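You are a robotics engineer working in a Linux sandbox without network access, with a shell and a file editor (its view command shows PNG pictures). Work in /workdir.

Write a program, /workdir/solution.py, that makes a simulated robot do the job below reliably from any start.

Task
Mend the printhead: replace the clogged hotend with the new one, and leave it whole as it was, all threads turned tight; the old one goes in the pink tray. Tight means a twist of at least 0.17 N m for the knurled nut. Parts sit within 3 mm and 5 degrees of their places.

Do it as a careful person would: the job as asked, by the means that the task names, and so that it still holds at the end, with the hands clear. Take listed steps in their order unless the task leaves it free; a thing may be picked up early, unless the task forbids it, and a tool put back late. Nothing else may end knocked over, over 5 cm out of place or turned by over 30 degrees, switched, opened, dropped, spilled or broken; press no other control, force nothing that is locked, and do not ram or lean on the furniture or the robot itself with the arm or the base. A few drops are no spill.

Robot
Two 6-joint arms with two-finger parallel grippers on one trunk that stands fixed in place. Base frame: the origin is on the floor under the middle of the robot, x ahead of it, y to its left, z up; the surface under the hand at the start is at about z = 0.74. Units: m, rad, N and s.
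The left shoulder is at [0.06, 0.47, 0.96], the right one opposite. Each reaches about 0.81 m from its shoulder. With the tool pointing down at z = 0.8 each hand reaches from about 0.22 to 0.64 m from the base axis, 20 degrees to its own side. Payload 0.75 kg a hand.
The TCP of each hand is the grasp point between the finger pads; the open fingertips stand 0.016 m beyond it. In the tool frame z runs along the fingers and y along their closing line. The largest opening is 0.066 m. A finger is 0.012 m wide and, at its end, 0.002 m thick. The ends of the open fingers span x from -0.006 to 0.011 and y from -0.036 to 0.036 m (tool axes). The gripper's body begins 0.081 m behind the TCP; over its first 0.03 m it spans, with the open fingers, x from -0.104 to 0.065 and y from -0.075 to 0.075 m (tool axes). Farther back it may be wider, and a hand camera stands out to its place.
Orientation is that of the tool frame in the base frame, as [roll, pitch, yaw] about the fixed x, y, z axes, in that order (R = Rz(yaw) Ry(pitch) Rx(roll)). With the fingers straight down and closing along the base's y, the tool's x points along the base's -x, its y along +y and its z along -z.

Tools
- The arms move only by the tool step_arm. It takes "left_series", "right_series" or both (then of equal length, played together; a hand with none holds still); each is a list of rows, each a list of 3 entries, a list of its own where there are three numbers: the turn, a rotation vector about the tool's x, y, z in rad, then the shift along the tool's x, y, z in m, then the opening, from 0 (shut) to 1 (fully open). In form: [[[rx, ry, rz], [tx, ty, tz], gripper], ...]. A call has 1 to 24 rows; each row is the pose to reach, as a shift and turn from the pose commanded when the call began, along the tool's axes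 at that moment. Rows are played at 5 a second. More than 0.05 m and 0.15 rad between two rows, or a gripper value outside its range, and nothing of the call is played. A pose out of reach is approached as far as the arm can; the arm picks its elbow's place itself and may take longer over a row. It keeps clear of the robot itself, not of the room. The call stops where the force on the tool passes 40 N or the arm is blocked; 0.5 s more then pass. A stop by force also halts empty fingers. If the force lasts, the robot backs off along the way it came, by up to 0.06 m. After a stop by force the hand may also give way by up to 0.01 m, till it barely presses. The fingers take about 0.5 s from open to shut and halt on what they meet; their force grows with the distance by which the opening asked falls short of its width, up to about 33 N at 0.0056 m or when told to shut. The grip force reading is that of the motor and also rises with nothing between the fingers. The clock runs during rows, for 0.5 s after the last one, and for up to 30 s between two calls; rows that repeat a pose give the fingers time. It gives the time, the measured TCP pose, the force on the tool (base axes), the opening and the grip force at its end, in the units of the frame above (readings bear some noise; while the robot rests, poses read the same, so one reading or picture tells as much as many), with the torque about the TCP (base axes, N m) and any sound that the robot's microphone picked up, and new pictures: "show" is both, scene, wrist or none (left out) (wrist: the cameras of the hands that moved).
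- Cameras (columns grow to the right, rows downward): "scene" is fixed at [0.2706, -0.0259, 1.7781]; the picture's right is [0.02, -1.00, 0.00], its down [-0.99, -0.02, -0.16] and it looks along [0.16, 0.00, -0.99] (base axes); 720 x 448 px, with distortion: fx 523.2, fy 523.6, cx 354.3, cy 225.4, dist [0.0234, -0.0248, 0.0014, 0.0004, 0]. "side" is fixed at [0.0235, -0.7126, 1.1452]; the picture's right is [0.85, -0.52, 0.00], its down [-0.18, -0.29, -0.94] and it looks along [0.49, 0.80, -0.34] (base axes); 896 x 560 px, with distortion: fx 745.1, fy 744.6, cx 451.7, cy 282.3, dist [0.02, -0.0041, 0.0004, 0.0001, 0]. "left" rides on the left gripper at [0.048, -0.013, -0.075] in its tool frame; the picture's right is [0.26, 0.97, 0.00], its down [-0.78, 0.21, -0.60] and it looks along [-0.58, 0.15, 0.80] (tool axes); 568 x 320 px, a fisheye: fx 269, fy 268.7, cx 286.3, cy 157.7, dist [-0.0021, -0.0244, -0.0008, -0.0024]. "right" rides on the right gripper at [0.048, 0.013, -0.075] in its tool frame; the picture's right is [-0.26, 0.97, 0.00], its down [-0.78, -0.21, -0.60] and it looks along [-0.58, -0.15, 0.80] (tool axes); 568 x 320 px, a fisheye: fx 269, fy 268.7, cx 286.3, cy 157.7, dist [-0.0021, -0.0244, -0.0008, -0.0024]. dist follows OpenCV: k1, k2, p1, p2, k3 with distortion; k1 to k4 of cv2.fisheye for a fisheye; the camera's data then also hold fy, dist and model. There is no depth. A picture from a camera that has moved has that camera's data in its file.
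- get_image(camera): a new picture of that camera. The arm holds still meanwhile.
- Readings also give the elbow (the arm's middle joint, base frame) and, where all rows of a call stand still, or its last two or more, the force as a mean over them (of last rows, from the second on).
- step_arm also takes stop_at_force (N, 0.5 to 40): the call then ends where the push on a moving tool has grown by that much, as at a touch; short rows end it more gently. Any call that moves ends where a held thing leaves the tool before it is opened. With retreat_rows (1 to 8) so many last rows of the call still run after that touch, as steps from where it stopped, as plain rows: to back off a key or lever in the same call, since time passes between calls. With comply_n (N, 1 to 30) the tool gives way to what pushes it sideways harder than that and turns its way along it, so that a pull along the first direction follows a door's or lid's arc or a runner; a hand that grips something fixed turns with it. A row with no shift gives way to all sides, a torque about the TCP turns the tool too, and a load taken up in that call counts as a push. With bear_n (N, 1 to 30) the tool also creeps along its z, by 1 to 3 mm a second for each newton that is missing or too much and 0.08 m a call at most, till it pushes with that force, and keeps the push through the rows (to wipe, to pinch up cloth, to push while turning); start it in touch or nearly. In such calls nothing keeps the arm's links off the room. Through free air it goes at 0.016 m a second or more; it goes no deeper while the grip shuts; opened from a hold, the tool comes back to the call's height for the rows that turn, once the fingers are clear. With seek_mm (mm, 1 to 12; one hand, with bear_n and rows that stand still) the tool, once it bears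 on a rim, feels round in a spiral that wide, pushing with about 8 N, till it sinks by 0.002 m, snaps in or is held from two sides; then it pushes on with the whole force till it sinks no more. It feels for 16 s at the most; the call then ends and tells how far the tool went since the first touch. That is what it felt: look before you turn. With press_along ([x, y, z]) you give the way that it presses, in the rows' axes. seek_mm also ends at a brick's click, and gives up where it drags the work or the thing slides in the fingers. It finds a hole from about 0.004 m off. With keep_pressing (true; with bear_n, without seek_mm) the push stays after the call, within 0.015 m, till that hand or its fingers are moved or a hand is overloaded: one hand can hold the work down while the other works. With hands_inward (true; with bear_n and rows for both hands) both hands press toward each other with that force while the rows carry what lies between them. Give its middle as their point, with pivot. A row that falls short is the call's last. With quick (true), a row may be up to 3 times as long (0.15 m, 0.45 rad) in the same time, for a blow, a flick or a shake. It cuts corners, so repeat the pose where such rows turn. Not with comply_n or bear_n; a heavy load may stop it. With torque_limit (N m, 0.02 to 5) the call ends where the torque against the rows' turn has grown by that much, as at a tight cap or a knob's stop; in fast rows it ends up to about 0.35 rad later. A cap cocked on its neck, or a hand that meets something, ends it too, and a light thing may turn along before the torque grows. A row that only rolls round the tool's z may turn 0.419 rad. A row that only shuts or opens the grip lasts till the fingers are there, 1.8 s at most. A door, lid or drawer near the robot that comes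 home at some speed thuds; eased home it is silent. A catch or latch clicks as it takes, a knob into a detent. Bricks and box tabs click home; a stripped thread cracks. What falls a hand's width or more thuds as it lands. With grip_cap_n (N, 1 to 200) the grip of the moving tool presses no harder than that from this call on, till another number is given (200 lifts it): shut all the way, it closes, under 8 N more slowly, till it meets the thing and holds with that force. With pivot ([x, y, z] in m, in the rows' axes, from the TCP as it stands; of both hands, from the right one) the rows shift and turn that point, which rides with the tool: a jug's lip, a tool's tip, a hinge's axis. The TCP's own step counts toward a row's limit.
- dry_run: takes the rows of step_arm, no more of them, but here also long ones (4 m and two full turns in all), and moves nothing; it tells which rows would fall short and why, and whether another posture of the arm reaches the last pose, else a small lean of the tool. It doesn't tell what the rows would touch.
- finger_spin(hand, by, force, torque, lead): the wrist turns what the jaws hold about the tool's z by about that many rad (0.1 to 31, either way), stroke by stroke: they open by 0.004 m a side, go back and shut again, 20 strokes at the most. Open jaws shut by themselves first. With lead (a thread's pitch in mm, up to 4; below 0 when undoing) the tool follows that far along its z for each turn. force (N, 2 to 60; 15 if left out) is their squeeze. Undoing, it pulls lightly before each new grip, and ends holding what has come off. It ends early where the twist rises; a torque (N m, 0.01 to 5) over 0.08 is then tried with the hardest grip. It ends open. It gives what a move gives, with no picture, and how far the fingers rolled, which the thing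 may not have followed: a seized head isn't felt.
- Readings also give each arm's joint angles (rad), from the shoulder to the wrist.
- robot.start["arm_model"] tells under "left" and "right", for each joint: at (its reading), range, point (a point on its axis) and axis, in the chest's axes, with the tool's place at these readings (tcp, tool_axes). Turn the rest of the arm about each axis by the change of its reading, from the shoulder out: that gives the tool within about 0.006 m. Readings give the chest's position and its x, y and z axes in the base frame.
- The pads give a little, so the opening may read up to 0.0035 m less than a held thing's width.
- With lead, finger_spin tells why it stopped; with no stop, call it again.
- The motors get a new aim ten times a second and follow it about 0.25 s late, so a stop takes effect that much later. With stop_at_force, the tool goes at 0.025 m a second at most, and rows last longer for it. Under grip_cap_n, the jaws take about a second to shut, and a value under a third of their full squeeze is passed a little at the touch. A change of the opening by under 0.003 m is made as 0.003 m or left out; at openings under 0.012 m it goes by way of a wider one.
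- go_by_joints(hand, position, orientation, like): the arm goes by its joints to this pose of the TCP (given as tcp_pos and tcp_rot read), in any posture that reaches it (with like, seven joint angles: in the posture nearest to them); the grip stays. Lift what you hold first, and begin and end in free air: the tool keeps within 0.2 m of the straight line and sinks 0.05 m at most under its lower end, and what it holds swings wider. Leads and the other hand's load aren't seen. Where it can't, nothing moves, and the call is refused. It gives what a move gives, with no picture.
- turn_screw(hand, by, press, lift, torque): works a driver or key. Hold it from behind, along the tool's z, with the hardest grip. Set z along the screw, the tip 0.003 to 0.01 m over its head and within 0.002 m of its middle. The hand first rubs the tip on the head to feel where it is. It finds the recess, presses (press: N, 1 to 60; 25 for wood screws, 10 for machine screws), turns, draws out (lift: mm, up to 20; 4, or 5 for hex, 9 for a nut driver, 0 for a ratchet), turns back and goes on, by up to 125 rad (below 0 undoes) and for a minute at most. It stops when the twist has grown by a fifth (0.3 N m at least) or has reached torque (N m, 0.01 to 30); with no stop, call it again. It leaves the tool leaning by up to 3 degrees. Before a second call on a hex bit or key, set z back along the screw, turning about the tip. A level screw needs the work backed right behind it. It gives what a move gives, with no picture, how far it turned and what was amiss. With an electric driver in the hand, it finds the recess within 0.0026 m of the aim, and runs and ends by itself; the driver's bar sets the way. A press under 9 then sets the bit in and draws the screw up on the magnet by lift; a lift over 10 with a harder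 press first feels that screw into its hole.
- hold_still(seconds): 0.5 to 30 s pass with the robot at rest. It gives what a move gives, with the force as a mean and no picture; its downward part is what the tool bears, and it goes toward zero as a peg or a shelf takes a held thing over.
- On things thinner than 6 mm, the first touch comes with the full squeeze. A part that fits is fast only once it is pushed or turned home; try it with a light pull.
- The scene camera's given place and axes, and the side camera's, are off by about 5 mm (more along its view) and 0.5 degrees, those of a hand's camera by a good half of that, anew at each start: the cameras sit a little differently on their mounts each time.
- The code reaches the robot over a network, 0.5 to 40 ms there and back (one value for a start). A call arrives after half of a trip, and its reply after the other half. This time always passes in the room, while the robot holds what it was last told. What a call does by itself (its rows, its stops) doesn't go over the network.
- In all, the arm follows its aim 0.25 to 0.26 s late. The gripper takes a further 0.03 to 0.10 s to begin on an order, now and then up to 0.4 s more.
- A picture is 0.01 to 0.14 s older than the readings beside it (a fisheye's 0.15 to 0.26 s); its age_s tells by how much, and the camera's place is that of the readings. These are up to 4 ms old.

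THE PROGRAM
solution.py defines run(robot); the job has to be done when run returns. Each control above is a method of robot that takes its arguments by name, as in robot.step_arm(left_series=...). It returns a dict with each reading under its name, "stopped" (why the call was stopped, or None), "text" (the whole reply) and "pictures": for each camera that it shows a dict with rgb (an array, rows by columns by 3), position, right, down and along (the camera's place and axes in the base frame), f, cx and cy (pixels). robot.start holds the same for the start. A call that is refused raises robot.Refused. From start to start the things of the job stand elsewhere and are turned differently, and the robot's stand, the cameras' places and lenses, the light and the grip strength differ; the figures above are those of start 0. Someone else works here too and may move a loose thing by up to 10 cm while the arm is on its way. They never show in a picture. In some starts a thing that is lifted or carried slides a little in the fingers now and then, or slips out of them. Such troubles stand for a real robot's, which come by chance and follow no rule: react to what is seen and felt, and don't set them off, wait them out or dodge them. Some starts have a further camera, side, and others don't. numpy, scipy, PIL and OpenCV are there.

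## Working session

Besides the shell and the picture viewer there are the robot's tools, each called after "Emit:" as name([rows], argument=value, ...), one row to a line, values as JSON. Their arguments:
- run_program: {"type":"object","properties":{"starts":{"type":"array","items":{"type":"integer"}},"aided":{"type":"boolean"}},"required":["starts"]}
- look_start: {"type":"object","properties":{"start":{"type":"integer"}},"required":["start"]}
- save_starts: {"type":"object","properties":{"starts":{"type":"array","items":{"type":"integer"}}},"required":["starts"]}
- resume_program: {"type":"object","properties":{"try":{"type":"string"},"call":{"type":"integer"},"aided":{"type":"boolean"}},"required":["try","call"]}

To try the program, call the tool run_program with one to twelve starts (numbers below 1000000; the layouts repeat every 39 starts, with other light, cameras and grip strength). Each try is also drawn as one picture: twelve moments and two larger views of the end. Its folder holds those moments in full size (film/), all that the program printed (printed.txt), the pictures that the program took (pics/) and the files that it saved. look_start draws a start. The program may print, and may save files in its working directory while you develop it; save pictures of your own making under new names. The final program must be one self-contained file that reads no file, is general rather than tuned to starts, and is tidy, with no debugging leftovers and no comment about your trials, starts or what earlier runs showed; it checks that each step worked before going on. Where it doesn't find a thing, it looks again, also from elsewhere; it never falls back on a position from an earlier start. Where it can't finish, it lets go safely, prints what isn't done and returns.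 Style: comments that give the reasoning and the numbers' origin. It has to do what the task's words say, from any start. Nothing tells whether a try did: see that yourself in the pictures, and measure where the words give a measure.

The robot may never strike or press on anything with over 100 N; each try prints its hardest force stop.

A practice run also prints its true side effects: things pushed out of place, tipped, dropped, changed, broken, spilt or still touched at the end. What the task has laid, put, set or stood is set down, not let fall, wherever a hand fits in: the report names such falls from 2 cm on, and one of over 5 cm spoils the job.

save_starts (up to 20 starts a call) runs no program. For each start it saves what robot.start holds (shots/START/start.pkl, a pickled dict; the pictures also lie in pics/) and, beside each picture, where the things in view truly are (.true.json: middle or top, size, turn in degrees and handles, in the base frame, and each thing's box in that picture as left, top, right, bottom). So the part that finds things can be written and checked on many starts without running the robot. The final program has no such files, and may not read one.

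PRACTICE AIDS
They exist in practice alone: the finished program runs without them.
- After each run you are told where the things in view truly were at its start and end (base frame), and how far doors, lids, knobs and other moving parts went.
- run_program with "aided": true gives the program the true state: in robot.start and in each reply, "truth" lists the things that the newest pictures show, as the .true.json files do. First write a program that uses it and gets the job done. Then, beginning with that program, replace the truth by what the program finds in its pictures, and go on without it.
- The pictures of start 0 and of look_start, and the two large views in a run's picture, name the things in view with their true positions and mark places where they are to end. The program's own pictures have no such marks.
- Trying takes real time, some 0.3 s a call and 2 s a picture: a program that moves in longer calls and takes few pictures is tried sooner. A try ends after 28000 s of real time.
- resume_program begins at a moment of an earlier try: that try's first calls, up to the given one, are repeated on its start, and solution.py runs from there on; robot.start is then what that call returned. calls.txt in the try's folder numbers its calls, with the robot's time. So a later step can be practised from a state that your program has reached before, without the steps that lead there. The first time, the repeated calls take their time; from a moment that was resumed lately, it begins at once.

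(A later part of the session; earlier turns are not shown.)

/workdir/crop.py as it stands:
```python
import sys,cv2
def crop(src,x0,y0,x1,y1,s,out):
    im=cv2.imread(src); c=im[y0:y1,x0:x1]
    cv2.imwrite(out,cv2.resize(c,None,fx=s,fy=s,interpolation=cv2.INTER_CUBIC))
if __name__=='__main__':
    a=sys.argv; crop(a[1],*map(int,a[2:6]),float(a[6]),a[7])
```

View /workdir/v/a.png

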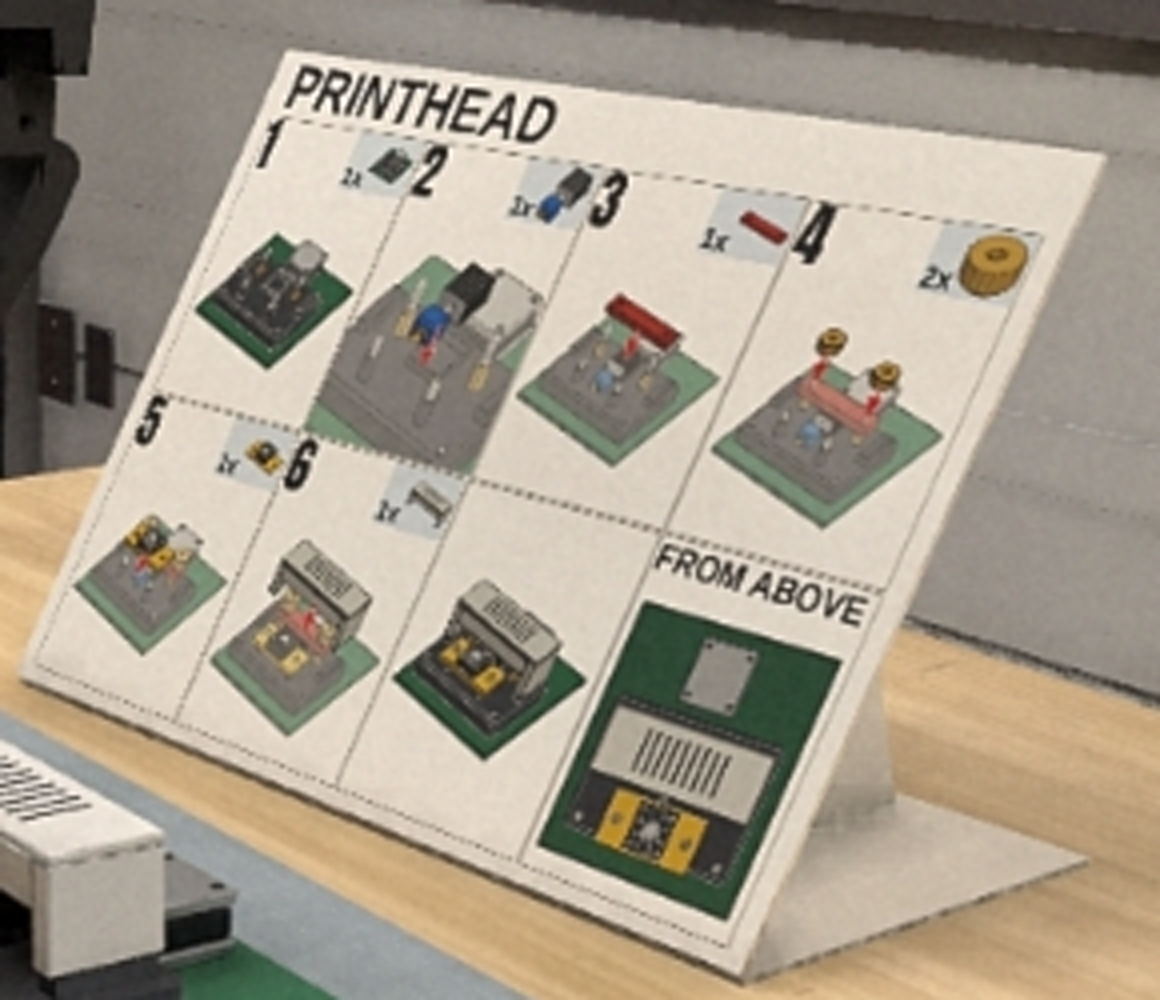

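View /workdir/v/b.png

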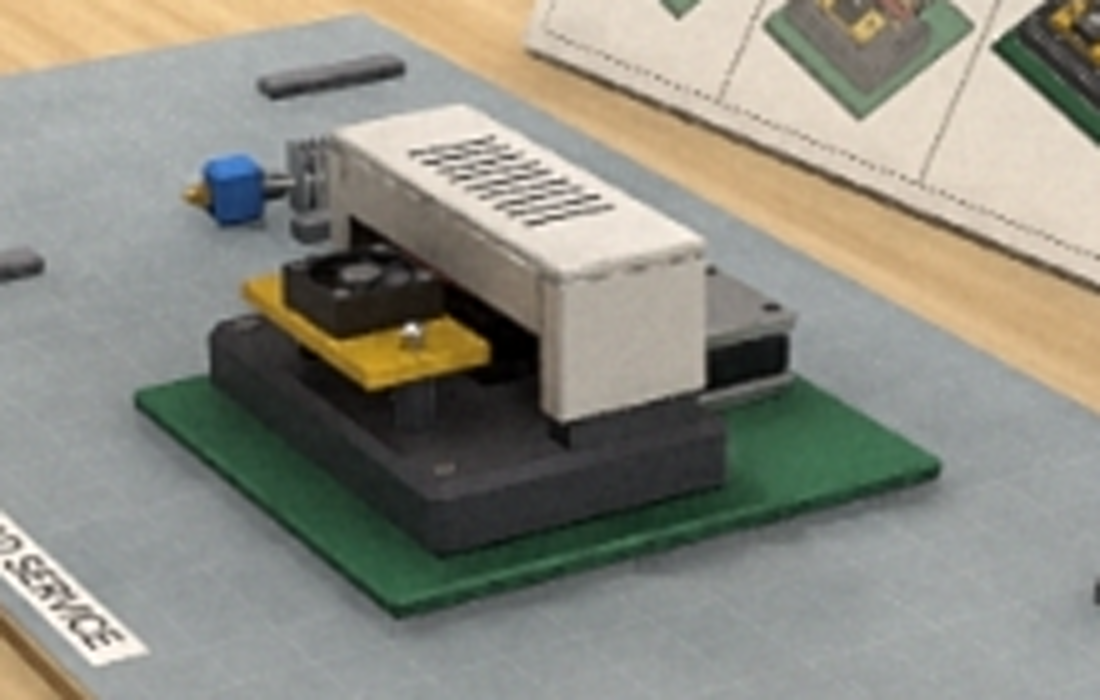

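View /workdir/v/c.png

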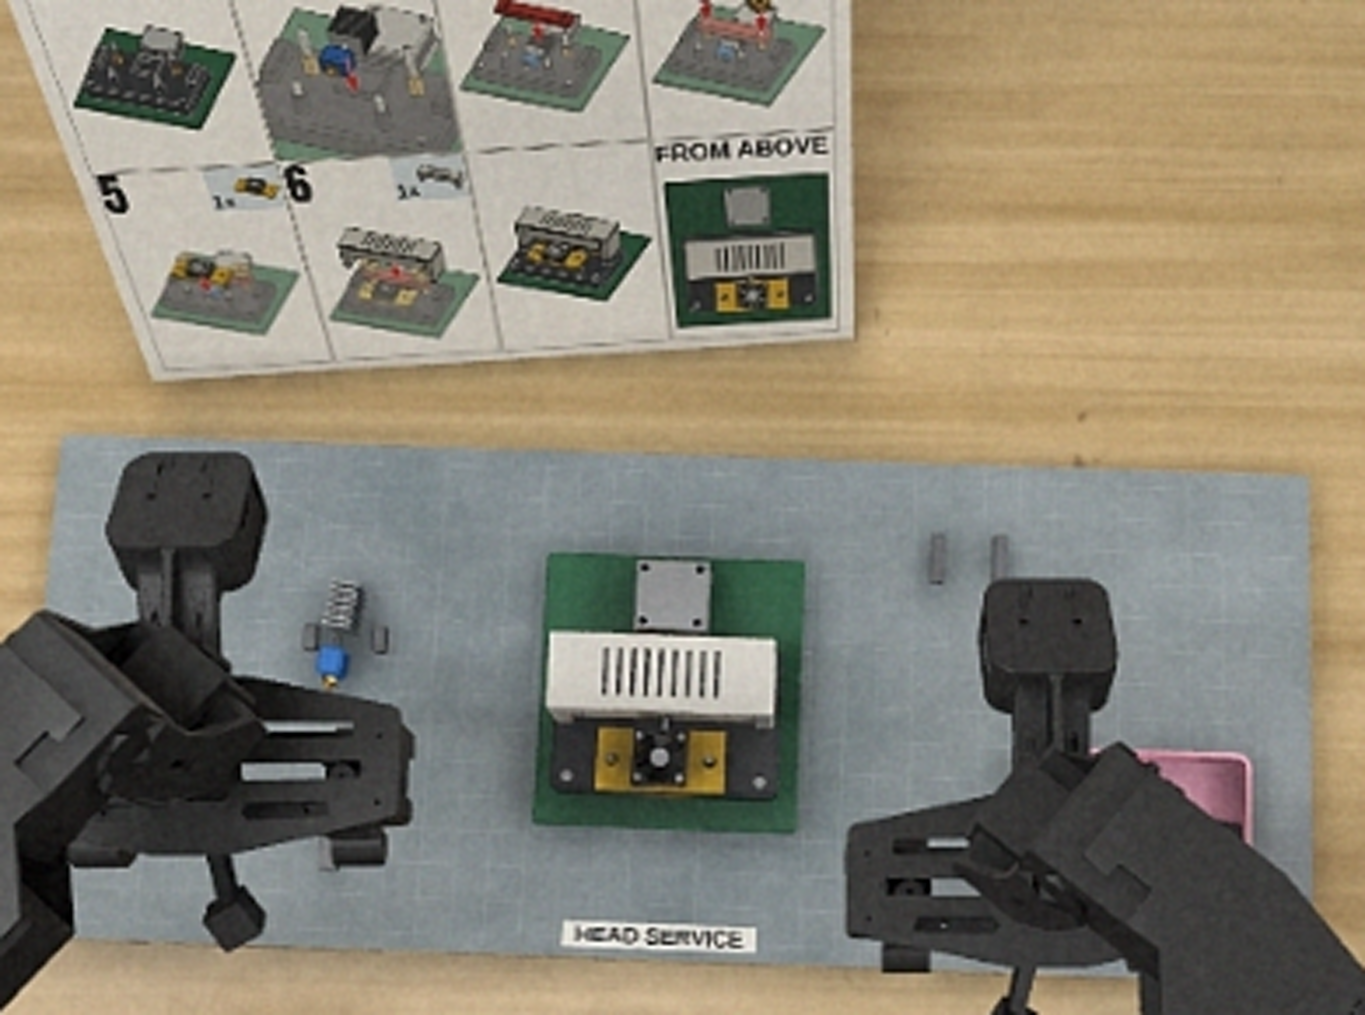

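Emit:
save_starts(starts=[20,21,22,23,24,25,26,27,28,29,30,31,32,33,34,35,36,37,38])

```text
shots/20: start.pkl, pics/000_scene.true.json, pics/000_right.true.json, pics/000_left.true.json, pics/000_side.true.json
shots/21: start.pkl, pics/000_scene.true.json, pics/000_right.true.json, pics/000_left.true.json, pics/000_side.true.json
shots/22: start.pkl, pics/000_scene.true.json, pics/000_right.true.json, pics/000_left.true.json, pics/000_side.true.json
shots/23: start.pkl, pics/000_scene.true.json, pics/000_right.true.json, pics/000_left.true.json, pics/000_side.true.json
shots/24: start.pkl, pics/000_scene.true.json, pics/000_right.true.json, pics/000_left.true.json, pics/000_side.true.json
shots/25: start.pkl, pics/000_scene.true.json, pics/000_right.true.json, pics/000_left.true.json, pics/000_side.true.json
shots/26: start.pkl, pics/000_scene.true.json, pics/000_right.true.json, pics/000_left.true.json, pics/000_side.true.json
shots/27: start.pkl, pics/000_scene.true.json, pics/000_right.true.json, pics/000_left.true.json, pics/000_side.true.json
shots/28: start.pkl, pics/000_scene.true.json, pics/000_right.true.json, pics/000_left.true.json, pics/000_side.true.json
shots/29: start.pkl, pics/000_scene.true.json, pics/000_right.true.json, pics/000_left.true.json, pics/000_side.true.json
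shots/30: start.pkl, pics/000_scene.true.json, pics/000_right.true.json, pics/000_left.true.json, pics/000_side.true.json
shots/31: start.pkl, pics/000_scene.true.json, pics/000_right.true.json, pics/000_left.true.json, pics/000_side.true.json
shots/32: start.pkl, pics/000_scene.true.json, pics/000_right.true.json, pics/000_left.true.json, pics/000_side.true.json
shots/33: start.pkl, pics/000_scene.true.json, pics/000_right.true.json, pics/000_left.true.json, pics/000_side.true.json
shots/34: start.pkl, pics/000_scene.true.json, pics/000_right.true.json, pics/000_left.true.json, pics/000_side.true.json
shots/35: start.pkl, pics/000_scene.true.json, pics/000_right.true.json, pics/000_left.true.json, pics/000_side.true.json
shots/36: start.pkl, pics/000_scene.true.json, pics/000_right.true.json, pics/000_left.true.json, pics/000_side.true.json
shots/37: start.pkl, pics/000_scene.true.json, pics/000_right.true.json, pics/000_left.true.json, pics/000_side.true.json
shots/38: start.pkl, pics/000_scene.true.json, pics/000_right.true.json, pics/000_left.true.json, pics/000_side.true.json
```

```bash
cd /workdir; python3 - <<'E'
import json,glob,cv2,numpy as np,os
for s in range(39):
    d={}
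    for f in glob.glob(f'/workdir/shots/{s}/pics/*.true.json'):
        for t in json.load(open(f))['things']: d[t['name']]=t
    p=d['printhead'];h=d.get('new hotend');t=d['scrap tray']
    a=np.radians(p['yaw']);R=np.array([[np.cos(a),np.sin(a)],[-np.sin(a),np.cos(a)]])
    c=np.array(d['head cover']['centre'][:2])
    print(s,len(glob.glob(f'/workdir/shots/{s}/pics/*.true.json')),c,p['yaw'],'hot',h and (h['centre'],h['yaw'],h['tilt'],np.round(R@(h['centre'][:2]-c),3)),'tray',np.round(R@(t['centre'][:2]-c),3), [k for k in d if k not in ('printhead','new hotend','clamp bar','fan duct','head cover','clogged hotend','pink tray','scrap tray','print head kit board','print head leaflet')])
ims=[cv2.resize(cv2.imread(f'shots/{s}/pics/000_scene.png'),(540,336),interpolation=cv2.INTER_AREA) for s in range(39)]
for k in range(2):
    l=ims[k*12:k*12+12]
    cv2.imwrite(f'v/m{k}.png',np.vstack([np.hstack(l[i*3:i*3+3]) for i in range(4)]))
E
```

```text
0 4 [0.479 0.057] -91.0 hot ([0.511, 0.248, 0.76], 171.0, 90, array([-0.192,  0.029])) tray [ 0.27 -0.08] []
1 4 [0.491 0.131] -46.0 hot ([0.335, 0.289, 0.757], -126.0, 0, array([-0.222, -0.002])) tray [ 0.271 -0.078] []
2 4 [0.424 0.059] -91.0 hot ([0.441, 0.267, 0.762], 35.0, 12, array([-0.208,  0.013])) tray [ 0.27 -0.08] []
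3 4 [0.399 0.118] -90.0 hot ([0.403, 0.312, 0.761], 145.0, 8, array([-0.194,  0.004])) tray [ 0.27 -0.08] []
4 4 [0.447 0.133] -91.0 hot ([0.458, 0.348, 0.762], 101.0, 9, array([-0.215,  0.007])) tray [ 0.27  -0.081] []
5 4 [0.456 0.078] -93.0 hot ([0.376, 0.309, 0.757], 122.0, 0, array([-0.226, -0.092])) tray [ 0.271 -0.081] []
6 4 [0.447 0.083] -89.0 hot ([0.414, 0.3, 0.757], 162.0, 0, array([-0.218, -0.029])) tray [ 0.27  -0.082] []
7 4 [0.417 0.085] -92.0 hot ([0.319, 0.247, 0.758], 178.0, 1, array([-0.158, -0.104])) tray [ 0.271 -0.081] []
8 4 [0.418 0.156] -89.0 hot ([0.329, 0.262, 0.757], -101.0, 0, array([-0.108, -0.087])) tray [ 0.271 -0.08 ] []
9 4 [0.471 0.111] -88.0 hot ([0.366, 0.315, 0.76], -45.0, 7, array([-0.208, -0.098])) tray [ 0.271 -0.078] []
10 4 [0.451 0.102] -91.0 hot ([0.46, 0.281, 0.761], -127.0, 14, array([-0.179,  0.006])) tray [ 0.269 -0.079] []
11 4 [0.406 0.082] -90.0 hot ([0.448, 0.24, 0.763], -127.0, 11, array([-0.158,  0.042])) tray [ 0.27  -0.081] []
12 4 [0.413 0.08 ] -89.0 hot ([0.295, 0.283, 0.76], -69.0, 17, array([-0.205, -0.114])) tray [ 0.271 -0.078] []
13 4 [0.475 0.121] -91.0 hot ([0.358, 0.352, 0.757], -91.0, 0, array([-0.229, -0.121])) tray [ 0.27  -0.079] []
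14 4 [0.457 0.194] -93.0 hot ([0.35, 0.397, 0.761], -116.0, 11, array([-0.197, -0.117])) tray [ 0.27 -0.08] []
15 4 [0.464 0.102] -89.0 hot ([0.364, 0.299, 0.761], -25.0, 8, array([-0.199, -0.097])) tray [ 0.27  -0.081] []
16 4 [0.459 0.218] -87.0 hot ([0.454, 0.386, 0.757], 22.0, 0, array([-0.168,  0.004])) tray [ 0.27  -0.079] []
17 4 [0.417 0.194] -89.0 hot ([0.432, 0.413, 0.757], 125.0, 0, array([-0.219,  0.019])) tray [ 0.269 -0.083] []
18 4 [0.407 0.105] -88.0 hot ([0.316, 0.218, 0.757], 116.0, 0, array([-0.116, -0.087])) tray [ 0.269 -0.08 ] []
19 4 [0.461 0.053] -87.0 hot ([0.372, 0.256, 0.761], 16.0, 7, array([-0.207, -0.078])) tray [ 0.269 -0.081] []
20 4 [0.419 0.035] -87.0 hot ([0.46, 0.206, 0.761], 162.0, 27, array([-0.169,  0.05 ])) tray [ 0.27 -0.08] []
21 4 [0.405 0.023] -90.0 hot ([0.319, 0.201, 0.763], -11.0, 0, array([-0.178, -0.086])) tray [ 0.27  -0.081] []
22 4 [0.406 0.05 ] -90.0 hot ([0.315, 0.185, 0.757], 55.0, 0, array([-0.135, -0.091])) tray [ 0.27  -0.078] []
23 4 [0.451 0.132] -90.0 hot ([0.437, 0.358, 0.757], -101.0, 0, array([-0.226, -0.014])) tray [ 0.27 -0.08] []
24 4 [0.475 0.208] -91.0 hot ([0.397, 0.418, 0.757], 86.0, 0, array([-0.209, -0.082])) tray [ 0.27  -0.078] []
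25 4 [0.425 0.015] -90.0 hot ([0.386, 0.225, 0.76], -74.0, 6, array([-0.21 , -0.039])) tray [ 0.27  -0.081] []
26 4 [0.417 0.08 ] -88.0 hot ([0.379, 0.279, 0.76], -96.0, 6, array([-0.2  , -0.031])) tray [ 0.27  -0.081] []
27 4 [0.421 0.117] -90.0 hot ([0.416, 0.332, 0.757], 151.0, 0, array([-0.215, -0.005])) tray [ 0.27  -0.081] []
28 4 [0.447 0.163] -89.0 hot ([0.406, 0.328, 0.757], -37.0, 0, array([-0.166, -0.038])) tray [ 0.271 -0.079] []
29 4 [0.447 0.105] -91.0 hot ([0.427, 0.299, 0.757], -138.0, 0, array([-0.194, -0.023])) tray [ 0.271 -0.077] []
30 4 [0.471 0.043] -90.0 hot ([0.38, 0.273, 0.757], 159.0, 0, array([-0.23 , -0.091])) tray [ 0.27  -0.079] []
31 4 [ 0.396 -0.009] -89.0 hot ([0.407, 0.178, 0.762], 47.0, 9, array([-0.187,  0.014])) tray [ 0.271 -0.08 ] []
32 4 [0.418 0.064] -91.0 hot ([0.309, 0.221, 0.759], -45.0, 14, array([-0.155, -0.112])) tray [ 0.27  -0.081] []
33 4 [0.411 0.101] -93.0 hot ([0.475, 0.253, 0.757], 127.0, 0, array([-0.155,  0.056])) tray [ 0.27  -0.081] []
34 4 [0.415 0.106] -93.0 hot ([0.316, 0.21, 0.757], -7.0, 0, array([-0.099, -0.104])) tray [ 0.271 -0.081] []
35 4 [0.402 0.19 ] -91.0 hot ([0.416, 0.375, 0.762], 55.0, 9, array([-0.185,  0.011])) tray [ 0.269 -0.081] []
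36 4 [0.459 0.065] -91.0 hot ([0.445, 0.271, 0.757], 20.0, 0, array([-0.206, -0.018])) tray [ 0.27  -0.079] []
37 4 [0.477 0.216] -88.0 hot ([0.472, 0.403, 0.759], 141.0, 3, array([-0.187,  0.002])) tray [ 0.27  -0.081] []
38 4 [0.421 0.101] -91.0 hot ([0.396, 0.326, 0.757], -55.0, 0, array([-0.225, -0.029])) tray [ 0.269 -0.08 ] []
```

View /workdir/v/m0.png

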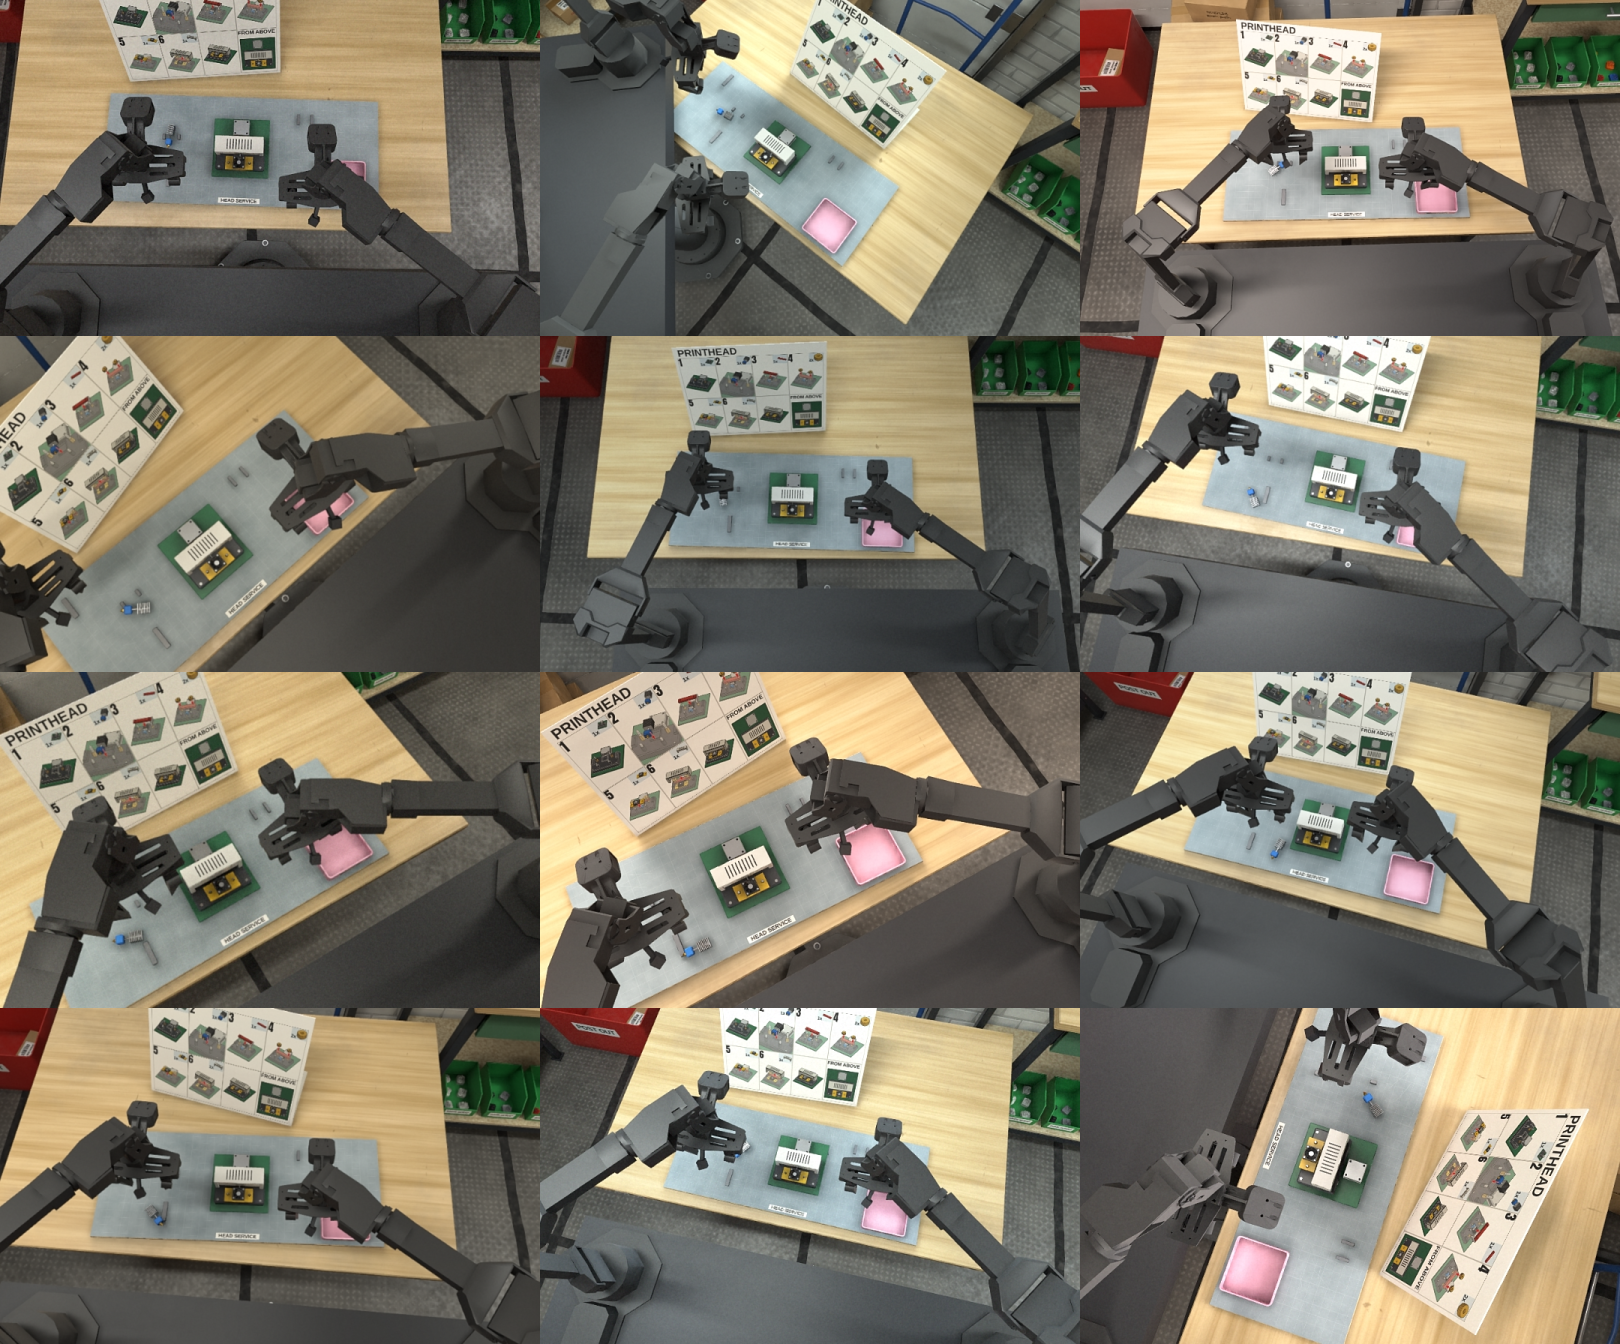

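```bash
cd /workdir; mkdir -p dev; cat > dev/base.py <<'E'
import numpy as np, pickle, os, time
from scipy.spatial.transform import Rotation as Rot
LOG=[]
def T_of(R,p):
    T=np.eye(4);T[:3,:3]=R;T[:3,3]=p;return T
def down(yaw):
    "tool down, yaw=0: closing along base y, camera toward the robot"
    return Rot.from_euler('z',yaw).as_matrix()@np.diag([-1.,1,-1])
class Arm:
    def __init__(s,robot,side):
        s.r=robot;s.side=side;s.last=robot.start;s.g=min(1,s.last[side+'_opening']/0.066)
    def pose(s,d=None):
        d=d or s.last
        return T_of(Rot.from_euler('xyz',d[s.side+'_tcp_rot']).as_matrix(),d[s.side+'_tcp_pos'])
    def call(s,name,tag='',**k):
        d=getattr(s.r,name)(**k);s.last=d if s.side+'_tcp_pos' in d else s.last
        LOG.append((name,tag,k,d));return d
    def rows(s,rows,tag='',**k):
        return s.call('step_arm',tag,**{s.side+'_series':rows},**k)
    def rel(s,rv,t,g=None,step=0.03,astep=0.14,hold=0,tag='',**k):
        if g is not None:s.g=g
        rv=np.array(rv,float);t=np.array(t,float)
        n=max(1,int(np.ceil(max(np.linalg.norm(t)/step,np.linalg.norm(rv)/astep))))
        rows=[[(rv*i/n).tolist(),(t*i/n).tolist(),s.g] for i in range(1,n+1)]
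        rows+=[rows[-1]]*hold
        return s.rows(rows,tag,**k)
    def delta(s,T):
        D=np.linalg.inv(s.pose())@T
        return Rot.from_matrix(D[:3,:3]).as_rotvec(),D[:3,3]
    def go(s,T,n=2,**k):
        for i in range(n):
            rv,t=s.delta(T);d=s.rel(rv,t,**k)
            rv,t=s.delta(T);print('go',s.side,np.round(t*1000,1),np.round(np.degrees(rv),1),d['stopped'],d['t'])
        return d
    def pic(s,tag='',cam=None):
        return s.call('get_image',tag,camera=cam or s.side)
def save():
    pickle.dump(LOG,open('log.pkl','wb'))
def truth(d,name):
    for t in d['truth']:
        if t['name']==name:return t
E
cat > dev/e1.py <<'E'
def run(robot):
    print(os.getcwd(),os.listdir('.'))
    L=Arm(robot,'left');R=Arm(robot,'right')
    try:
        c=np.array(truth(robot.start,'head cover')['centre'])
        R.go(T_of(down(0),[0.3,-0.3,1.0]),1)
        L.pic('scene','scene')
        for yaw,dx,dy,z in [(0,0,0,.92),(0,-.04,0,.86),(0,.0,0,.85),(0.8,0,0,.86),(1.57,0,0,.86),(1.57,0,-.04,.86),(0,0,0,.86),(-0.8,0,0,.86),(-1.57,0,0,.86),(-1.57,0,.04,.86),(-2.4,0,0,.86),(-3.0,0,0,.87)]:
            L.go(T_of(down(yaw),[c[0]+dx,c[1]+dy,z]),3)
            d=L.pic()
        print(L.last['text']);print(d['text']);print(d.keys())
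    finally: save()
E
cat dev/base.py dev/e1.py > solution.py
```

```text
(no output)
```

Emit:
run_program(starts=[0], aided=true)

```text
start 0: the program ran to its end; ended at 40 s after 50 calls; force stops 0; side effects: none; picture: runs/003_start0/film.png
truly, at the start (base frame, m): printhead middle [0.484, 0.057, 0.781], turned -91.0 degrees; new hotend middle [0.511, 0.248, 0.76], turned 171.0 degrees; clamp bar middle [0.479, 0.057, 0.798], turned -91.0 degrees; fan duct middle [0.436, 0.057, 0.801], turned -91.0 degrees; head cover middle [0.479, 0.057, 0.802], turned -91.0 degrees; clogged hotend middle [0.461, 0.057, 0.785], turned -91.0 degrees; pink tray top [0.394, -0.212, 0.753], turned -91.0 degrees; scrap tray middle [0.394, -0.212, 0.759], turned -91.0 degrees; print head kit board middle [0.479, 0.057, 0.748], turned -91.0 degrees
truly, at the end (base frame, m): printhead middle [0.484, 0.057, 0.781], turned -91.0 degrees; new hotend middle [0.511, 0.248, 0.76], turned 171.0 degrees; clamp bar middle [0.479, 0.057, 0.798], turned -91.0 degrees; fan duct middle [0.436, 0.057, 0.801], turned -91.0 degrees; head cover middle [0.479, 0.057, 0.802], turned -91.0 degrees; clogged hotend middle [0.461, 0.057, 0.785], turned -91.0 degrees; pink tray top [0.394, -0.212, 0.753], turned -91.0 degrees; print head kit board middle [0.479, 0.057, 0.748], turned -91.0 degrees; scrap tray middle [0.394, -0.212, 0.759], turned -91.0 degrees; print head leaflet middle [0.783, 0.17, 0.873], turned -86.0 degrees
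.6  0. ] None 7.1
go left [-2.8 -0.9 -3. ] [ 0.6 -0.4  0. ] None 7.8
go left [ 1.1 -0.5  2.3] [-0.2  0.3 -0.1] None 8.6
go left [ 3.3  1.2 18.4] [-1.3  1.2  0.1] None 9.5
go left [0.8 0.5 1.4] [-0.  -0.2  0.1] None 10.3
go left [ 0.3  0.1 -3.5] [ 0.1 -0.2  0.1] None 11.0
go left [  0.6  -1.5 -10.7] [ 0.8  0.1 -0.3] None 12.8
go left [ 0.7 -1.9 -7.2] [0.9 0.1 0.3] None 13.5
go left [0.1 0.1 0.1] [ 0.  0. -0.] None 14.3
go left [-1.4  0.9  4.3] [-0.4 -0.5 -0.4] None 16.1
go left [ 1.  -1.5 -1.5] [ 0.2 -0.   0.1] None 16.9
go left [-1.3  1.  10.1] [-0.5 -0.6  0.2] None 17.8
go left [25.4  1.6 12.1] [-1.1 -0.8  0. ] None 18.8
go left [25.1  1.9 12. ] [-1.1 -0.9  0. ] None 19.6
go left [25.3  0.9  9.7] [-1.  -0.7  0.2] None 20.3
go left [ -2.5   2.6 -13.1] [ 0.9 -1.   0.2] None 23.3
go left [-0.6  0.6 -0.1] [ 0.1 -0.3 -0.3] None 24.0
go left [-0.1 -0.3 -0.9] [ 0.  -0.1 -0.3] None 24.8
go left [-0.4 -1.6  1.6] [0.1 0.3 0.5] None 26.5
go left [ 1.7 -1.7  8.9] [0.1 0.8 0. ] None 27.3
go left [ 1.3 -1.1  4.5] [-0.   0.8 -0. ] None 28.0
go left [ 1.4  0.7 -0.6] [ 0.  -0.3  0. ] None 29.9
go left [ 1.6  1.  -0.7] [-0.1 -0.2 -0.1] None 30.6
go left [-1.   1.9 -7.7] [-0.7 -0.7 -0.3] None 31.4
go left [-1.6 -2.2 -3.4] [-0.5 -0.1  0.4] None 32.3
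go left [-0.6 -0.9  0.3] [0.  0.2 0.1] None 33.1
go left [ 0.1 -0.2  0.2] [ 0.1  0.1 -0. ] None 33.8
go left [ 0.9  0.8 13.6] [ 1.2 -0.1  0.1] None 35.6
go left [ 1.  -1.   1.5] [ 0.  -0.1 -0.2] None 36.3
go left [ 0.7 -0.1 -4.2] [-0.3 -0.1 -0.3] None 37.1
go left [ 0.9  0.6 -9.1] [-0.4  0.3  0.1] None 38.7
go left [ 1.2  1.7 -6.2] [-0.7  0.6  0.1] None 39.4
go left [-0.9 -1.1  5.1] [ 0.3 -0.1  0.1] None 40.1
t: 40.1
left_tcp_pos: [0.48, 0.0561, 0.8751]
left_tcp_rot: [3.137, -0.002, 0.143]
left_ft_force: [-4.7, 4.5, -4.2]
left_wrist_torque: [-0.27, -0.16, 0.01]
left_opening: 0.066
left_gripper_force: 0.1
left_joint angles: [0.777, 1.042, 0.0, 0.48, 0.0, 1.614, -2.222]
left_elbow: [0.2659, 0.267, 1.0601]
right_tcp_pos: [0.2989, -0.2998, 0.9983]
right_tcp_rot: [3.135, -0.004, 3.14]
right_ft_force: [1.5, 1.7, -0.1]
right_wrist_torque: [-0.03, -0.01, 0.0]
right_opening: 0.066
right_gripper_force: 0.1
right_joint angles: [0.613, -0.194, 0.0, 1.991, 0.009, 1.342, 0.611]
right_elbow: [0.061, -0.47, 1.2662]
left joints allow a turn about the tool's z of: [0.698, -5.236]
chest position: [-0.0001, 0.0, 0.9598]
chest axes: [[1.0, 0.0, 0.0], [0.0, 1.0, 0.0], [0.0, 0.0, 1.0]]
taken
dict_keys(['stopped', 'text', 'taken', 'truth', 'pictures'])
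```

```bash
cd /workdir; ls runs/003_start0 runs/003_start0/pics; head -30 runs/003_start0/printed.txt; head -20 runs/003_start0/calls.txt; ls; python3 - <<'E'
import cv2,glob,numpy as np
f=sorted(glob.glob('runs/003_start0/pics/*left.png'))[-12:]
l=[cv2.imread(x) for x in f];print(f)
cv2.imwrite('v/m.png',np.vstack([np.hstack(l[i*3:i*3+3]) for i in range(4)]))
E
```

```text
runs/003_start0:
calls.txt
film
film.png
log.pkl
pics
printed.txt
solution.py

runs/003_start0/pics:
000_left.json
000_left.png
000_right.json
000_right.png
000_scene.json
000_scene.png
000_side.json
000_side.png
002_scene.json
002_scene.png
006_left.json
006_left.png
011_left.json
011_left.png
015_left.json
015_left.png
020_left.json
020_left.png
025_left.json
025_left.png
029_left.json
029_left.png
034_left.json
034_left.png
038_left.json
038_left.png
043_left.json
043_left.png
047_left.json
047_left.png
052_left.json
052_left.png
056_left.json
056_left.png
/workdir/runs/003_start0 ['.link', 'solution.py', 'printed.txt', 'pics']
go right [ 1.1 -1.5 -1.3] [ 0.3 -0.3 -0. ] None 2.0
go left [-3.8 -4.   3.4] [ 0.  -0.1 -0.1] None 4.3
go left [-3.4 -4.1  2.6] [ 0.1 -0.2 -0.1] None 5.0
go left [-3.6 -4.1  0.9] [ 0.2 -0.3 -0.1] None 5.8
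go left [ -1.7   1.2 -14.6] [ 0.6 -0.6  0. ] None 7.1
go left [-2.8 -0.9 -3. ] [ 0.6 -0.4  0. ] None 7.8
go left [ 1.1 -0.5  2.3] [-0.2  0.3 -0.1] None 8.6
go left [ 3.3  1.2 18.4] [-1.3  1.2  0.1] None 9.5
go left [0.8 0.5 1.4] [-0.  -0.2  0.1] None 10.3
go left [ 0.3  0.1 -3.5] [ 0.1 -0.2  0.1] None 11.0
go left [  0.6  -1.5 -10.7] [ 0.8  0.1 -0.3] None 12.8
go left [ 0.7 -1.9 -7.2] [0.9 0.1 0.3] None 13.5
go left [0.1 0.1 0.1] [ 0.  0. -0.] None 14.3
go left [-1.4  0.9  4.3] [-0.4 -0.5 -0.4] None 16.1
go left [ 1.  -1.5 -1.5] [ 0.2 -0.   0.1] None 16.9
go left [-1.3  1.  10.1] [-0.5 -0.6  0.2] None 17.8
go left [25.4  1.6 12.1] [-1.1 -0.8  0. ] None 18.8
go left [25.1  1.9 12. ] [-1.1 -0.9  0. ] None 19.6
go left [25.3  0.9  9.7] [-1.  -0.7  0.2] None 20.3
go left [ -2.5   2.6 -13.1] [ 0.9 -1.   0.2] None 23.3
go left [-0.6  0.6 -0.1] [ 0.1 -0.3 -0.3] None 24.0
go left [-0.1 -0.3 -0.9] [ 0.  -0.1 -0.3] None 24.8
go left [-0.4 -1.6  1.6] [0.1 0.3 0.5] None 26.5
go left [ 1.7 -1.7  8.9] [0.1 0.8 0. ] None 27.3
go left [ 1.3 -1.1  4.5] [-0.   0.8 -0. ] None 28.0
go left [ 1.4  0.7 -0.6] [ 0.  -0.3  0. ] None 29.9
go left [ 1.6  1.  -0.7] [-0.1 -0.2 -0.1] None 30.6
go left [-1.   1.9 -7.7] [-0.7 -0.7 -0.3] None 31.4
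go left [-1.6 -2.2 -3.4] [-0.5 -0.1  0.4] None 32.3
1 2.0 s step_arm
2 2.0 s get_image
3 4.3 s step_arm
4 5.0 s step_arm
5 5.8 s step_arm
6 5.8 s get_image
7 7.1 s step_arm
8 7.8 s step_arm
9 8.6 s step_arm
10 8.6 s get_image
11 9.5 s step_arm
12 10.3 s step_arm
13 11.0 s step_arm
14 11.1 s get_image
15 12.8 s step_arm
16 13.5 s step_arm
17 14.3 s step_arm
18 14.3 s get_image
19 16.1 s step_arm
20 16.9 s step_arm
crop.py
dev
pics
runs
shots
solution.py
start0
v
['runs/003_start0/pics/006_left.png', 'runs/003_start0/pics/011_left.png', 'runs/003_start0/pics/015_left.png', 'runs/003_start0/pics/020_left.png', 'runs/003_start0/pics/025_left.png', 'runs/003_start0/pics/029_left.png', 'runs/003_start0/pics/034_left.png', 'runs/003_start0/pics/038_left.png', 'runs/003_start0/pics/043_left.png', 'runs/003_start0/pics/047_left.png', 'runs/003_start0/pics/052_left.png', 'runs/003_start0/pics/056_left.png']
```

View /workdir/v/m.png

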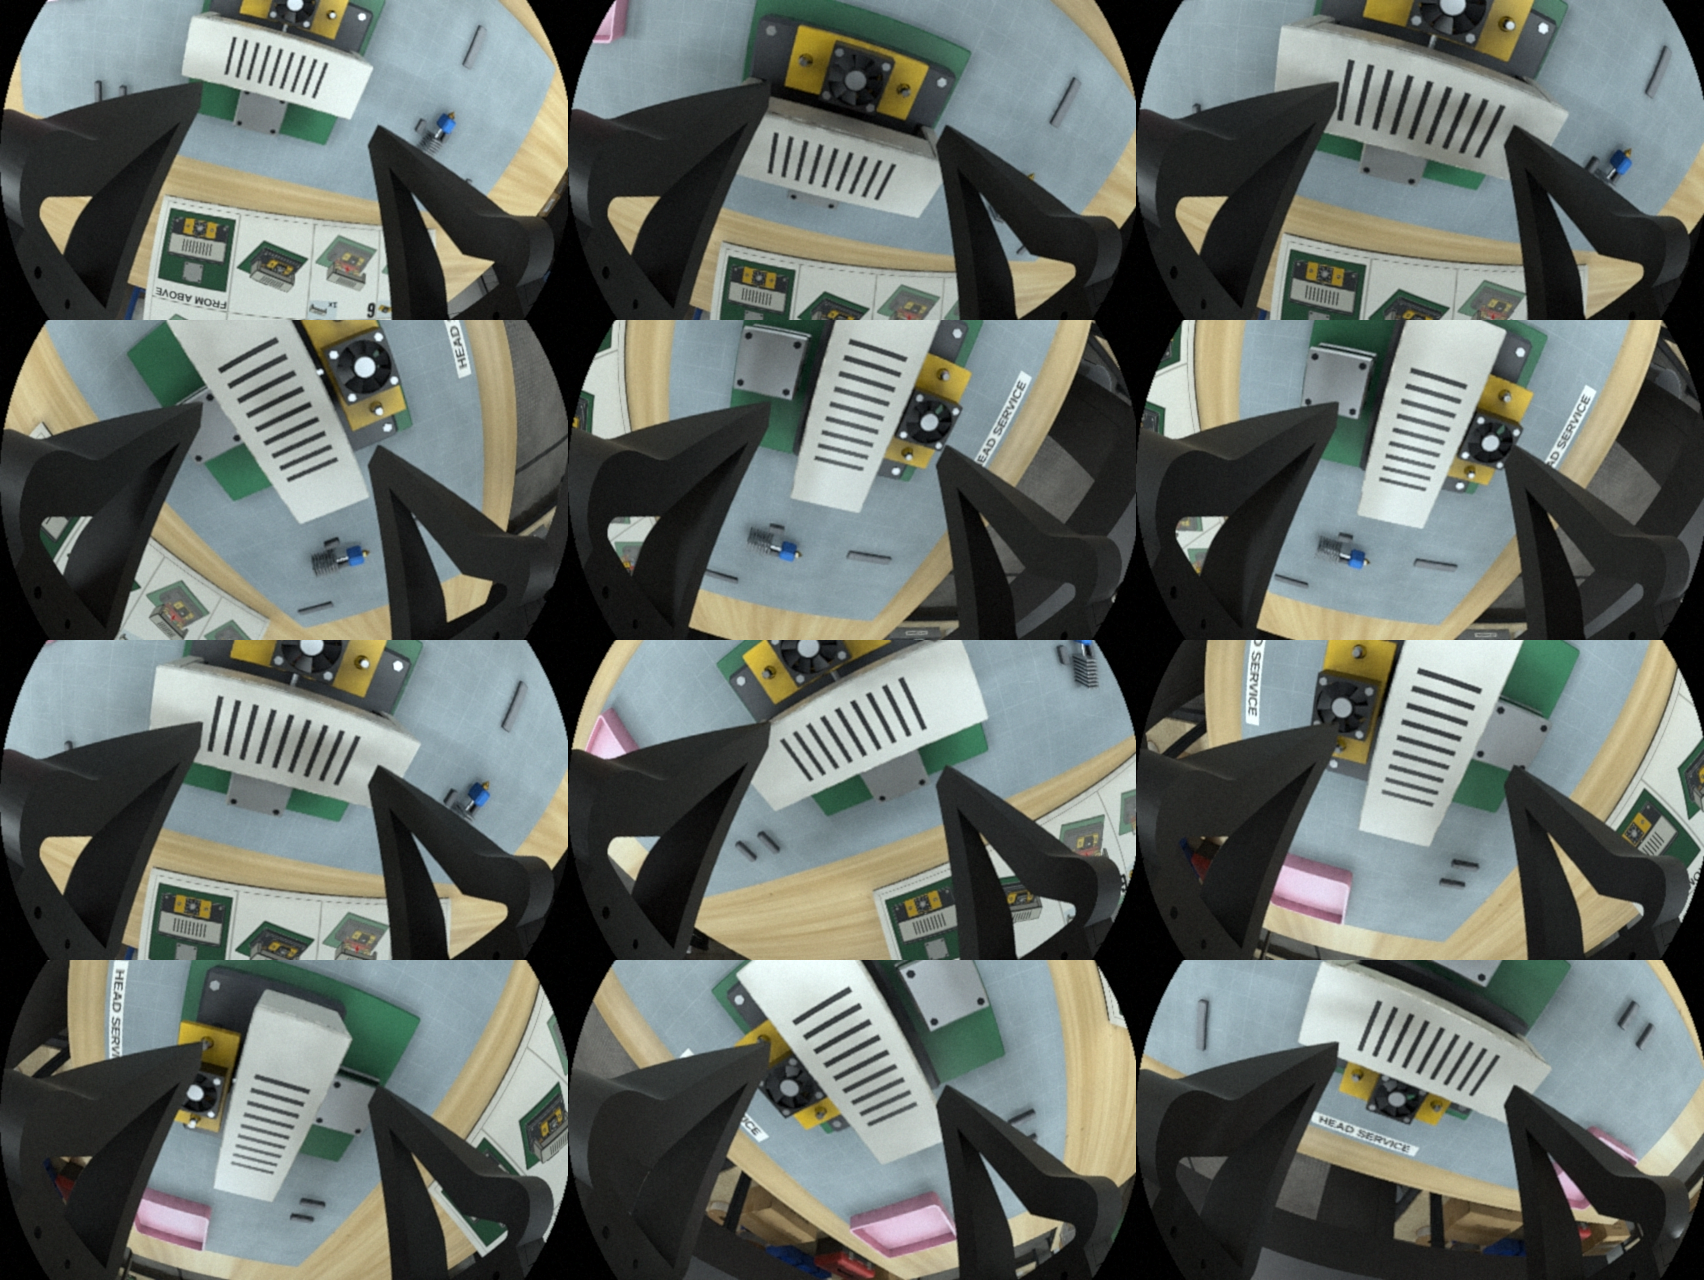

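```bash
cd /workdir; P=runs/003_start0/pics; python3 crop.py $P/011_left.png 160 0 420 230 4 v/a.png; python3 crop.py $P/020_left.png 110 0 480 300 3 v/b.png; python3 - <<'E'
import json,glob,numpy as np
for s in range(39):
    d={}
    for f in glob.glob(f'/workdir/shots/{s}/pics/*.true.json'):
        for t in json.load(open(f))['things']: d[t['name']]=t
    a=np.radians(d['printhead']['yaw']);u=np.array([np.cos(a),np.sin(a)])
    c=np.array(d['head cover']['centre'][:2]);L=np.array([.06,.47]);R=np.array([.06,-.47]);t=np.array(d['scrap tray']['centre'][:2])
    n=np.linalg.norm
    print(s,'L: mid %.3f far %.3f near %.3f tray %.3f | R: mid %.3f nut %.3f tray %.3f'%(n(c-L),n(c+.033*u-L),n(c-.033*u-L),n(t-L),n(c-R),n(c+.033*u-R),n(t-R)))
E
```

```text
0 L: mid 0.588 far 0.612 near 0.566 tray 0.759 | R: mid 0.673 nut 0.647 tray 0.422
1 L: mid 0.548 far 0.581 near 0.516 tray 0.814 | R: mid 0.740 nut 0.734 tray 0.664
2 L: mid 0.549 far 0.574 near 0.525 tray 0.735 | R: mid 0.642 nut 0.615 tray 0.381
3 L: mid 0.489 far 0.513 near 0.465 tray 0.674 | R: mid 0.679 nut 0.650 tray 0.410
4 L: mid 0.513 far 0.535 near 0.493 tray 0.677 | R: mid 0.717 nut 0.689 tray 0.450
5 L: mid 0.557 far 0.580 near 0.536 tray 0.724 | R: mid 0.676 nut 0.649 tray 0.412
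6 L: mid 0.547 far 0.571 near 0.524 tray 0.727 | R: mid 0.675 nut 0.649 tray 0.419
7 L: mid 0.525 far 0.549 near 0.502 tray 0.705 | R: mid 0.660 nut 0.632 tray 0.392
8 L: mid 0.476 far 0.499 near 0.455 tray 0.651 | R: mid 0.721 nut 0.693 tray 0.453
9 L: mid 0.546 far 0.569 near 0.524 tray 0.720 | R: mid 0.712 nut 0.686 tray 0.460
10 L: mid 0.537 far 0.560 near 0.515 tray 0.706 | R: mid 0.693 nut 0.666 tray 0.432
11 L: mid 0.520 far 0.545 near 0.496 tray 0.709 | R: mid 0.651 nut 0.624 tray 0.387
12 L: mid 0.526 far 0.551 near 0.502 tray 0.719 | R: mid 0.654 nut 0.626 tray 0.395
13 L: mid 0.542 far 0.564 near 0.522 tray 0.701 | R: mid 0.722 nut 0.695 tray 0.462
14 L: mid 0.484 far 0.502 near 0.467 tray 0.620 | R: mid 0.774 nut 0.745 tray 0.501
15 L: mid 0.546 far 0.570 near 0.524 tray 0.718 | R: mid 0.700 nut 0.674 tray 0.445
16 L: mid 0.472 far 0.492 near 0.454 tray 0.623 | R: mid 0.795 nut 0.768 tray 0.532
17 L: mid 0.451 far 0.473 near 0.431 tray 0.613 | R: mid 0.754 nut 0.725 tray 0.483
18 L: mid 0.504 far 0.529 near 0.479 tray 0.694 | R: mid 0.672 nut 0.644 tray 0.410
19 L: mid 0.579 far 0.604 near 0.554 tray 0.767 | R: mid 0.659 nut 0.634 tray 0.417
20 L: mid 0.564 far 0.591 near 0.538 tray 0.767 | R: mid 0.620 nut 0.594 tray 0.373
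21 L: mid 0.565 far 0.591 near 0.539 tray 0.764 | R: mid 0.602 nut 0.575 tray 0.346
22 L: mid 0.544 far 0.570 near 0.519 tray 0.740 | R: mid 0.625 nut 0.597 tray 0.367
23 L: mid 0.517 far 0.539 near 0.496 tray 0.683 | R: mid 0.718 nut 0.690 tray 0.455
24 L: mid 0.491 far 0.509 near 0.474 tray 0.626 | R: mid 0.795 nut 0.767 tray 0.527
25 L: mid 0.583 far 0.609 near 0.558 tray 0.779 | R: mid 0.607 nut 0.581 tray 0.356
26 L: mid 0.529 far 0.554 near 0.504 tray 0.722 | R: mid 0.656 nut 0.629 tray 0.397
27 L: mid 0.505 far 0.529 near 0.482 tray 0.683 | R: mid 0.689 nut 0.661 tray 0.423
28 L: mid 0.494 far 0.516 near 0.474 tray 0.658 | R: mid 0.742 nut 0.714 tray 0.478
29 L: mid 0.532 far 0.555 near 0.510 tray 0.704 | R: mid 0.693 nut 0.666 tray 0.431
30 L: mid 0.593 far 0.617 near 0.569 tray 0.772 | R: mid 0.657 nut 0.632 tray 0.411
31 L: mid 0.585 far 0.613 near 0.558 tray 0.795 | R: mid 0.570 nut 0.544 tray 0.322
32 L: mid 0.541 far 0.566 near 0.517 tray 0.728 | R: mid 0.643 nut 0.615 tray 0.380
33 L: mid 0.509 far 0.533 near 0.487 tray 0.684 | R: mid 0.670 nut 0.641 tray 0.399
34 L: mid 0.508 far 0.531 near 0.487 tray 0.682 | R: mid 0.677 nut 0.648 tray 0.405
35 L: mid 0.442 far 0.463 near 0.422 tray 0.605 | R: mid 0.743 nut 0.714 tray 0.468
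36 L: mid 0.569 far 0.592 near 0.546 tray 0.744 | R: mid 0.667 nut 0.641 tray 0.412
37 L: mid 0.488 far 0.507 near 0.471 tray 0.630 | R: mid 0.803 nut 0.775 tray 0.538
38 L: mid 0.516 far 0.540 near 0.494 tray 0.694 | R: mid 0.676 nut 0.648 tray 0.410
```

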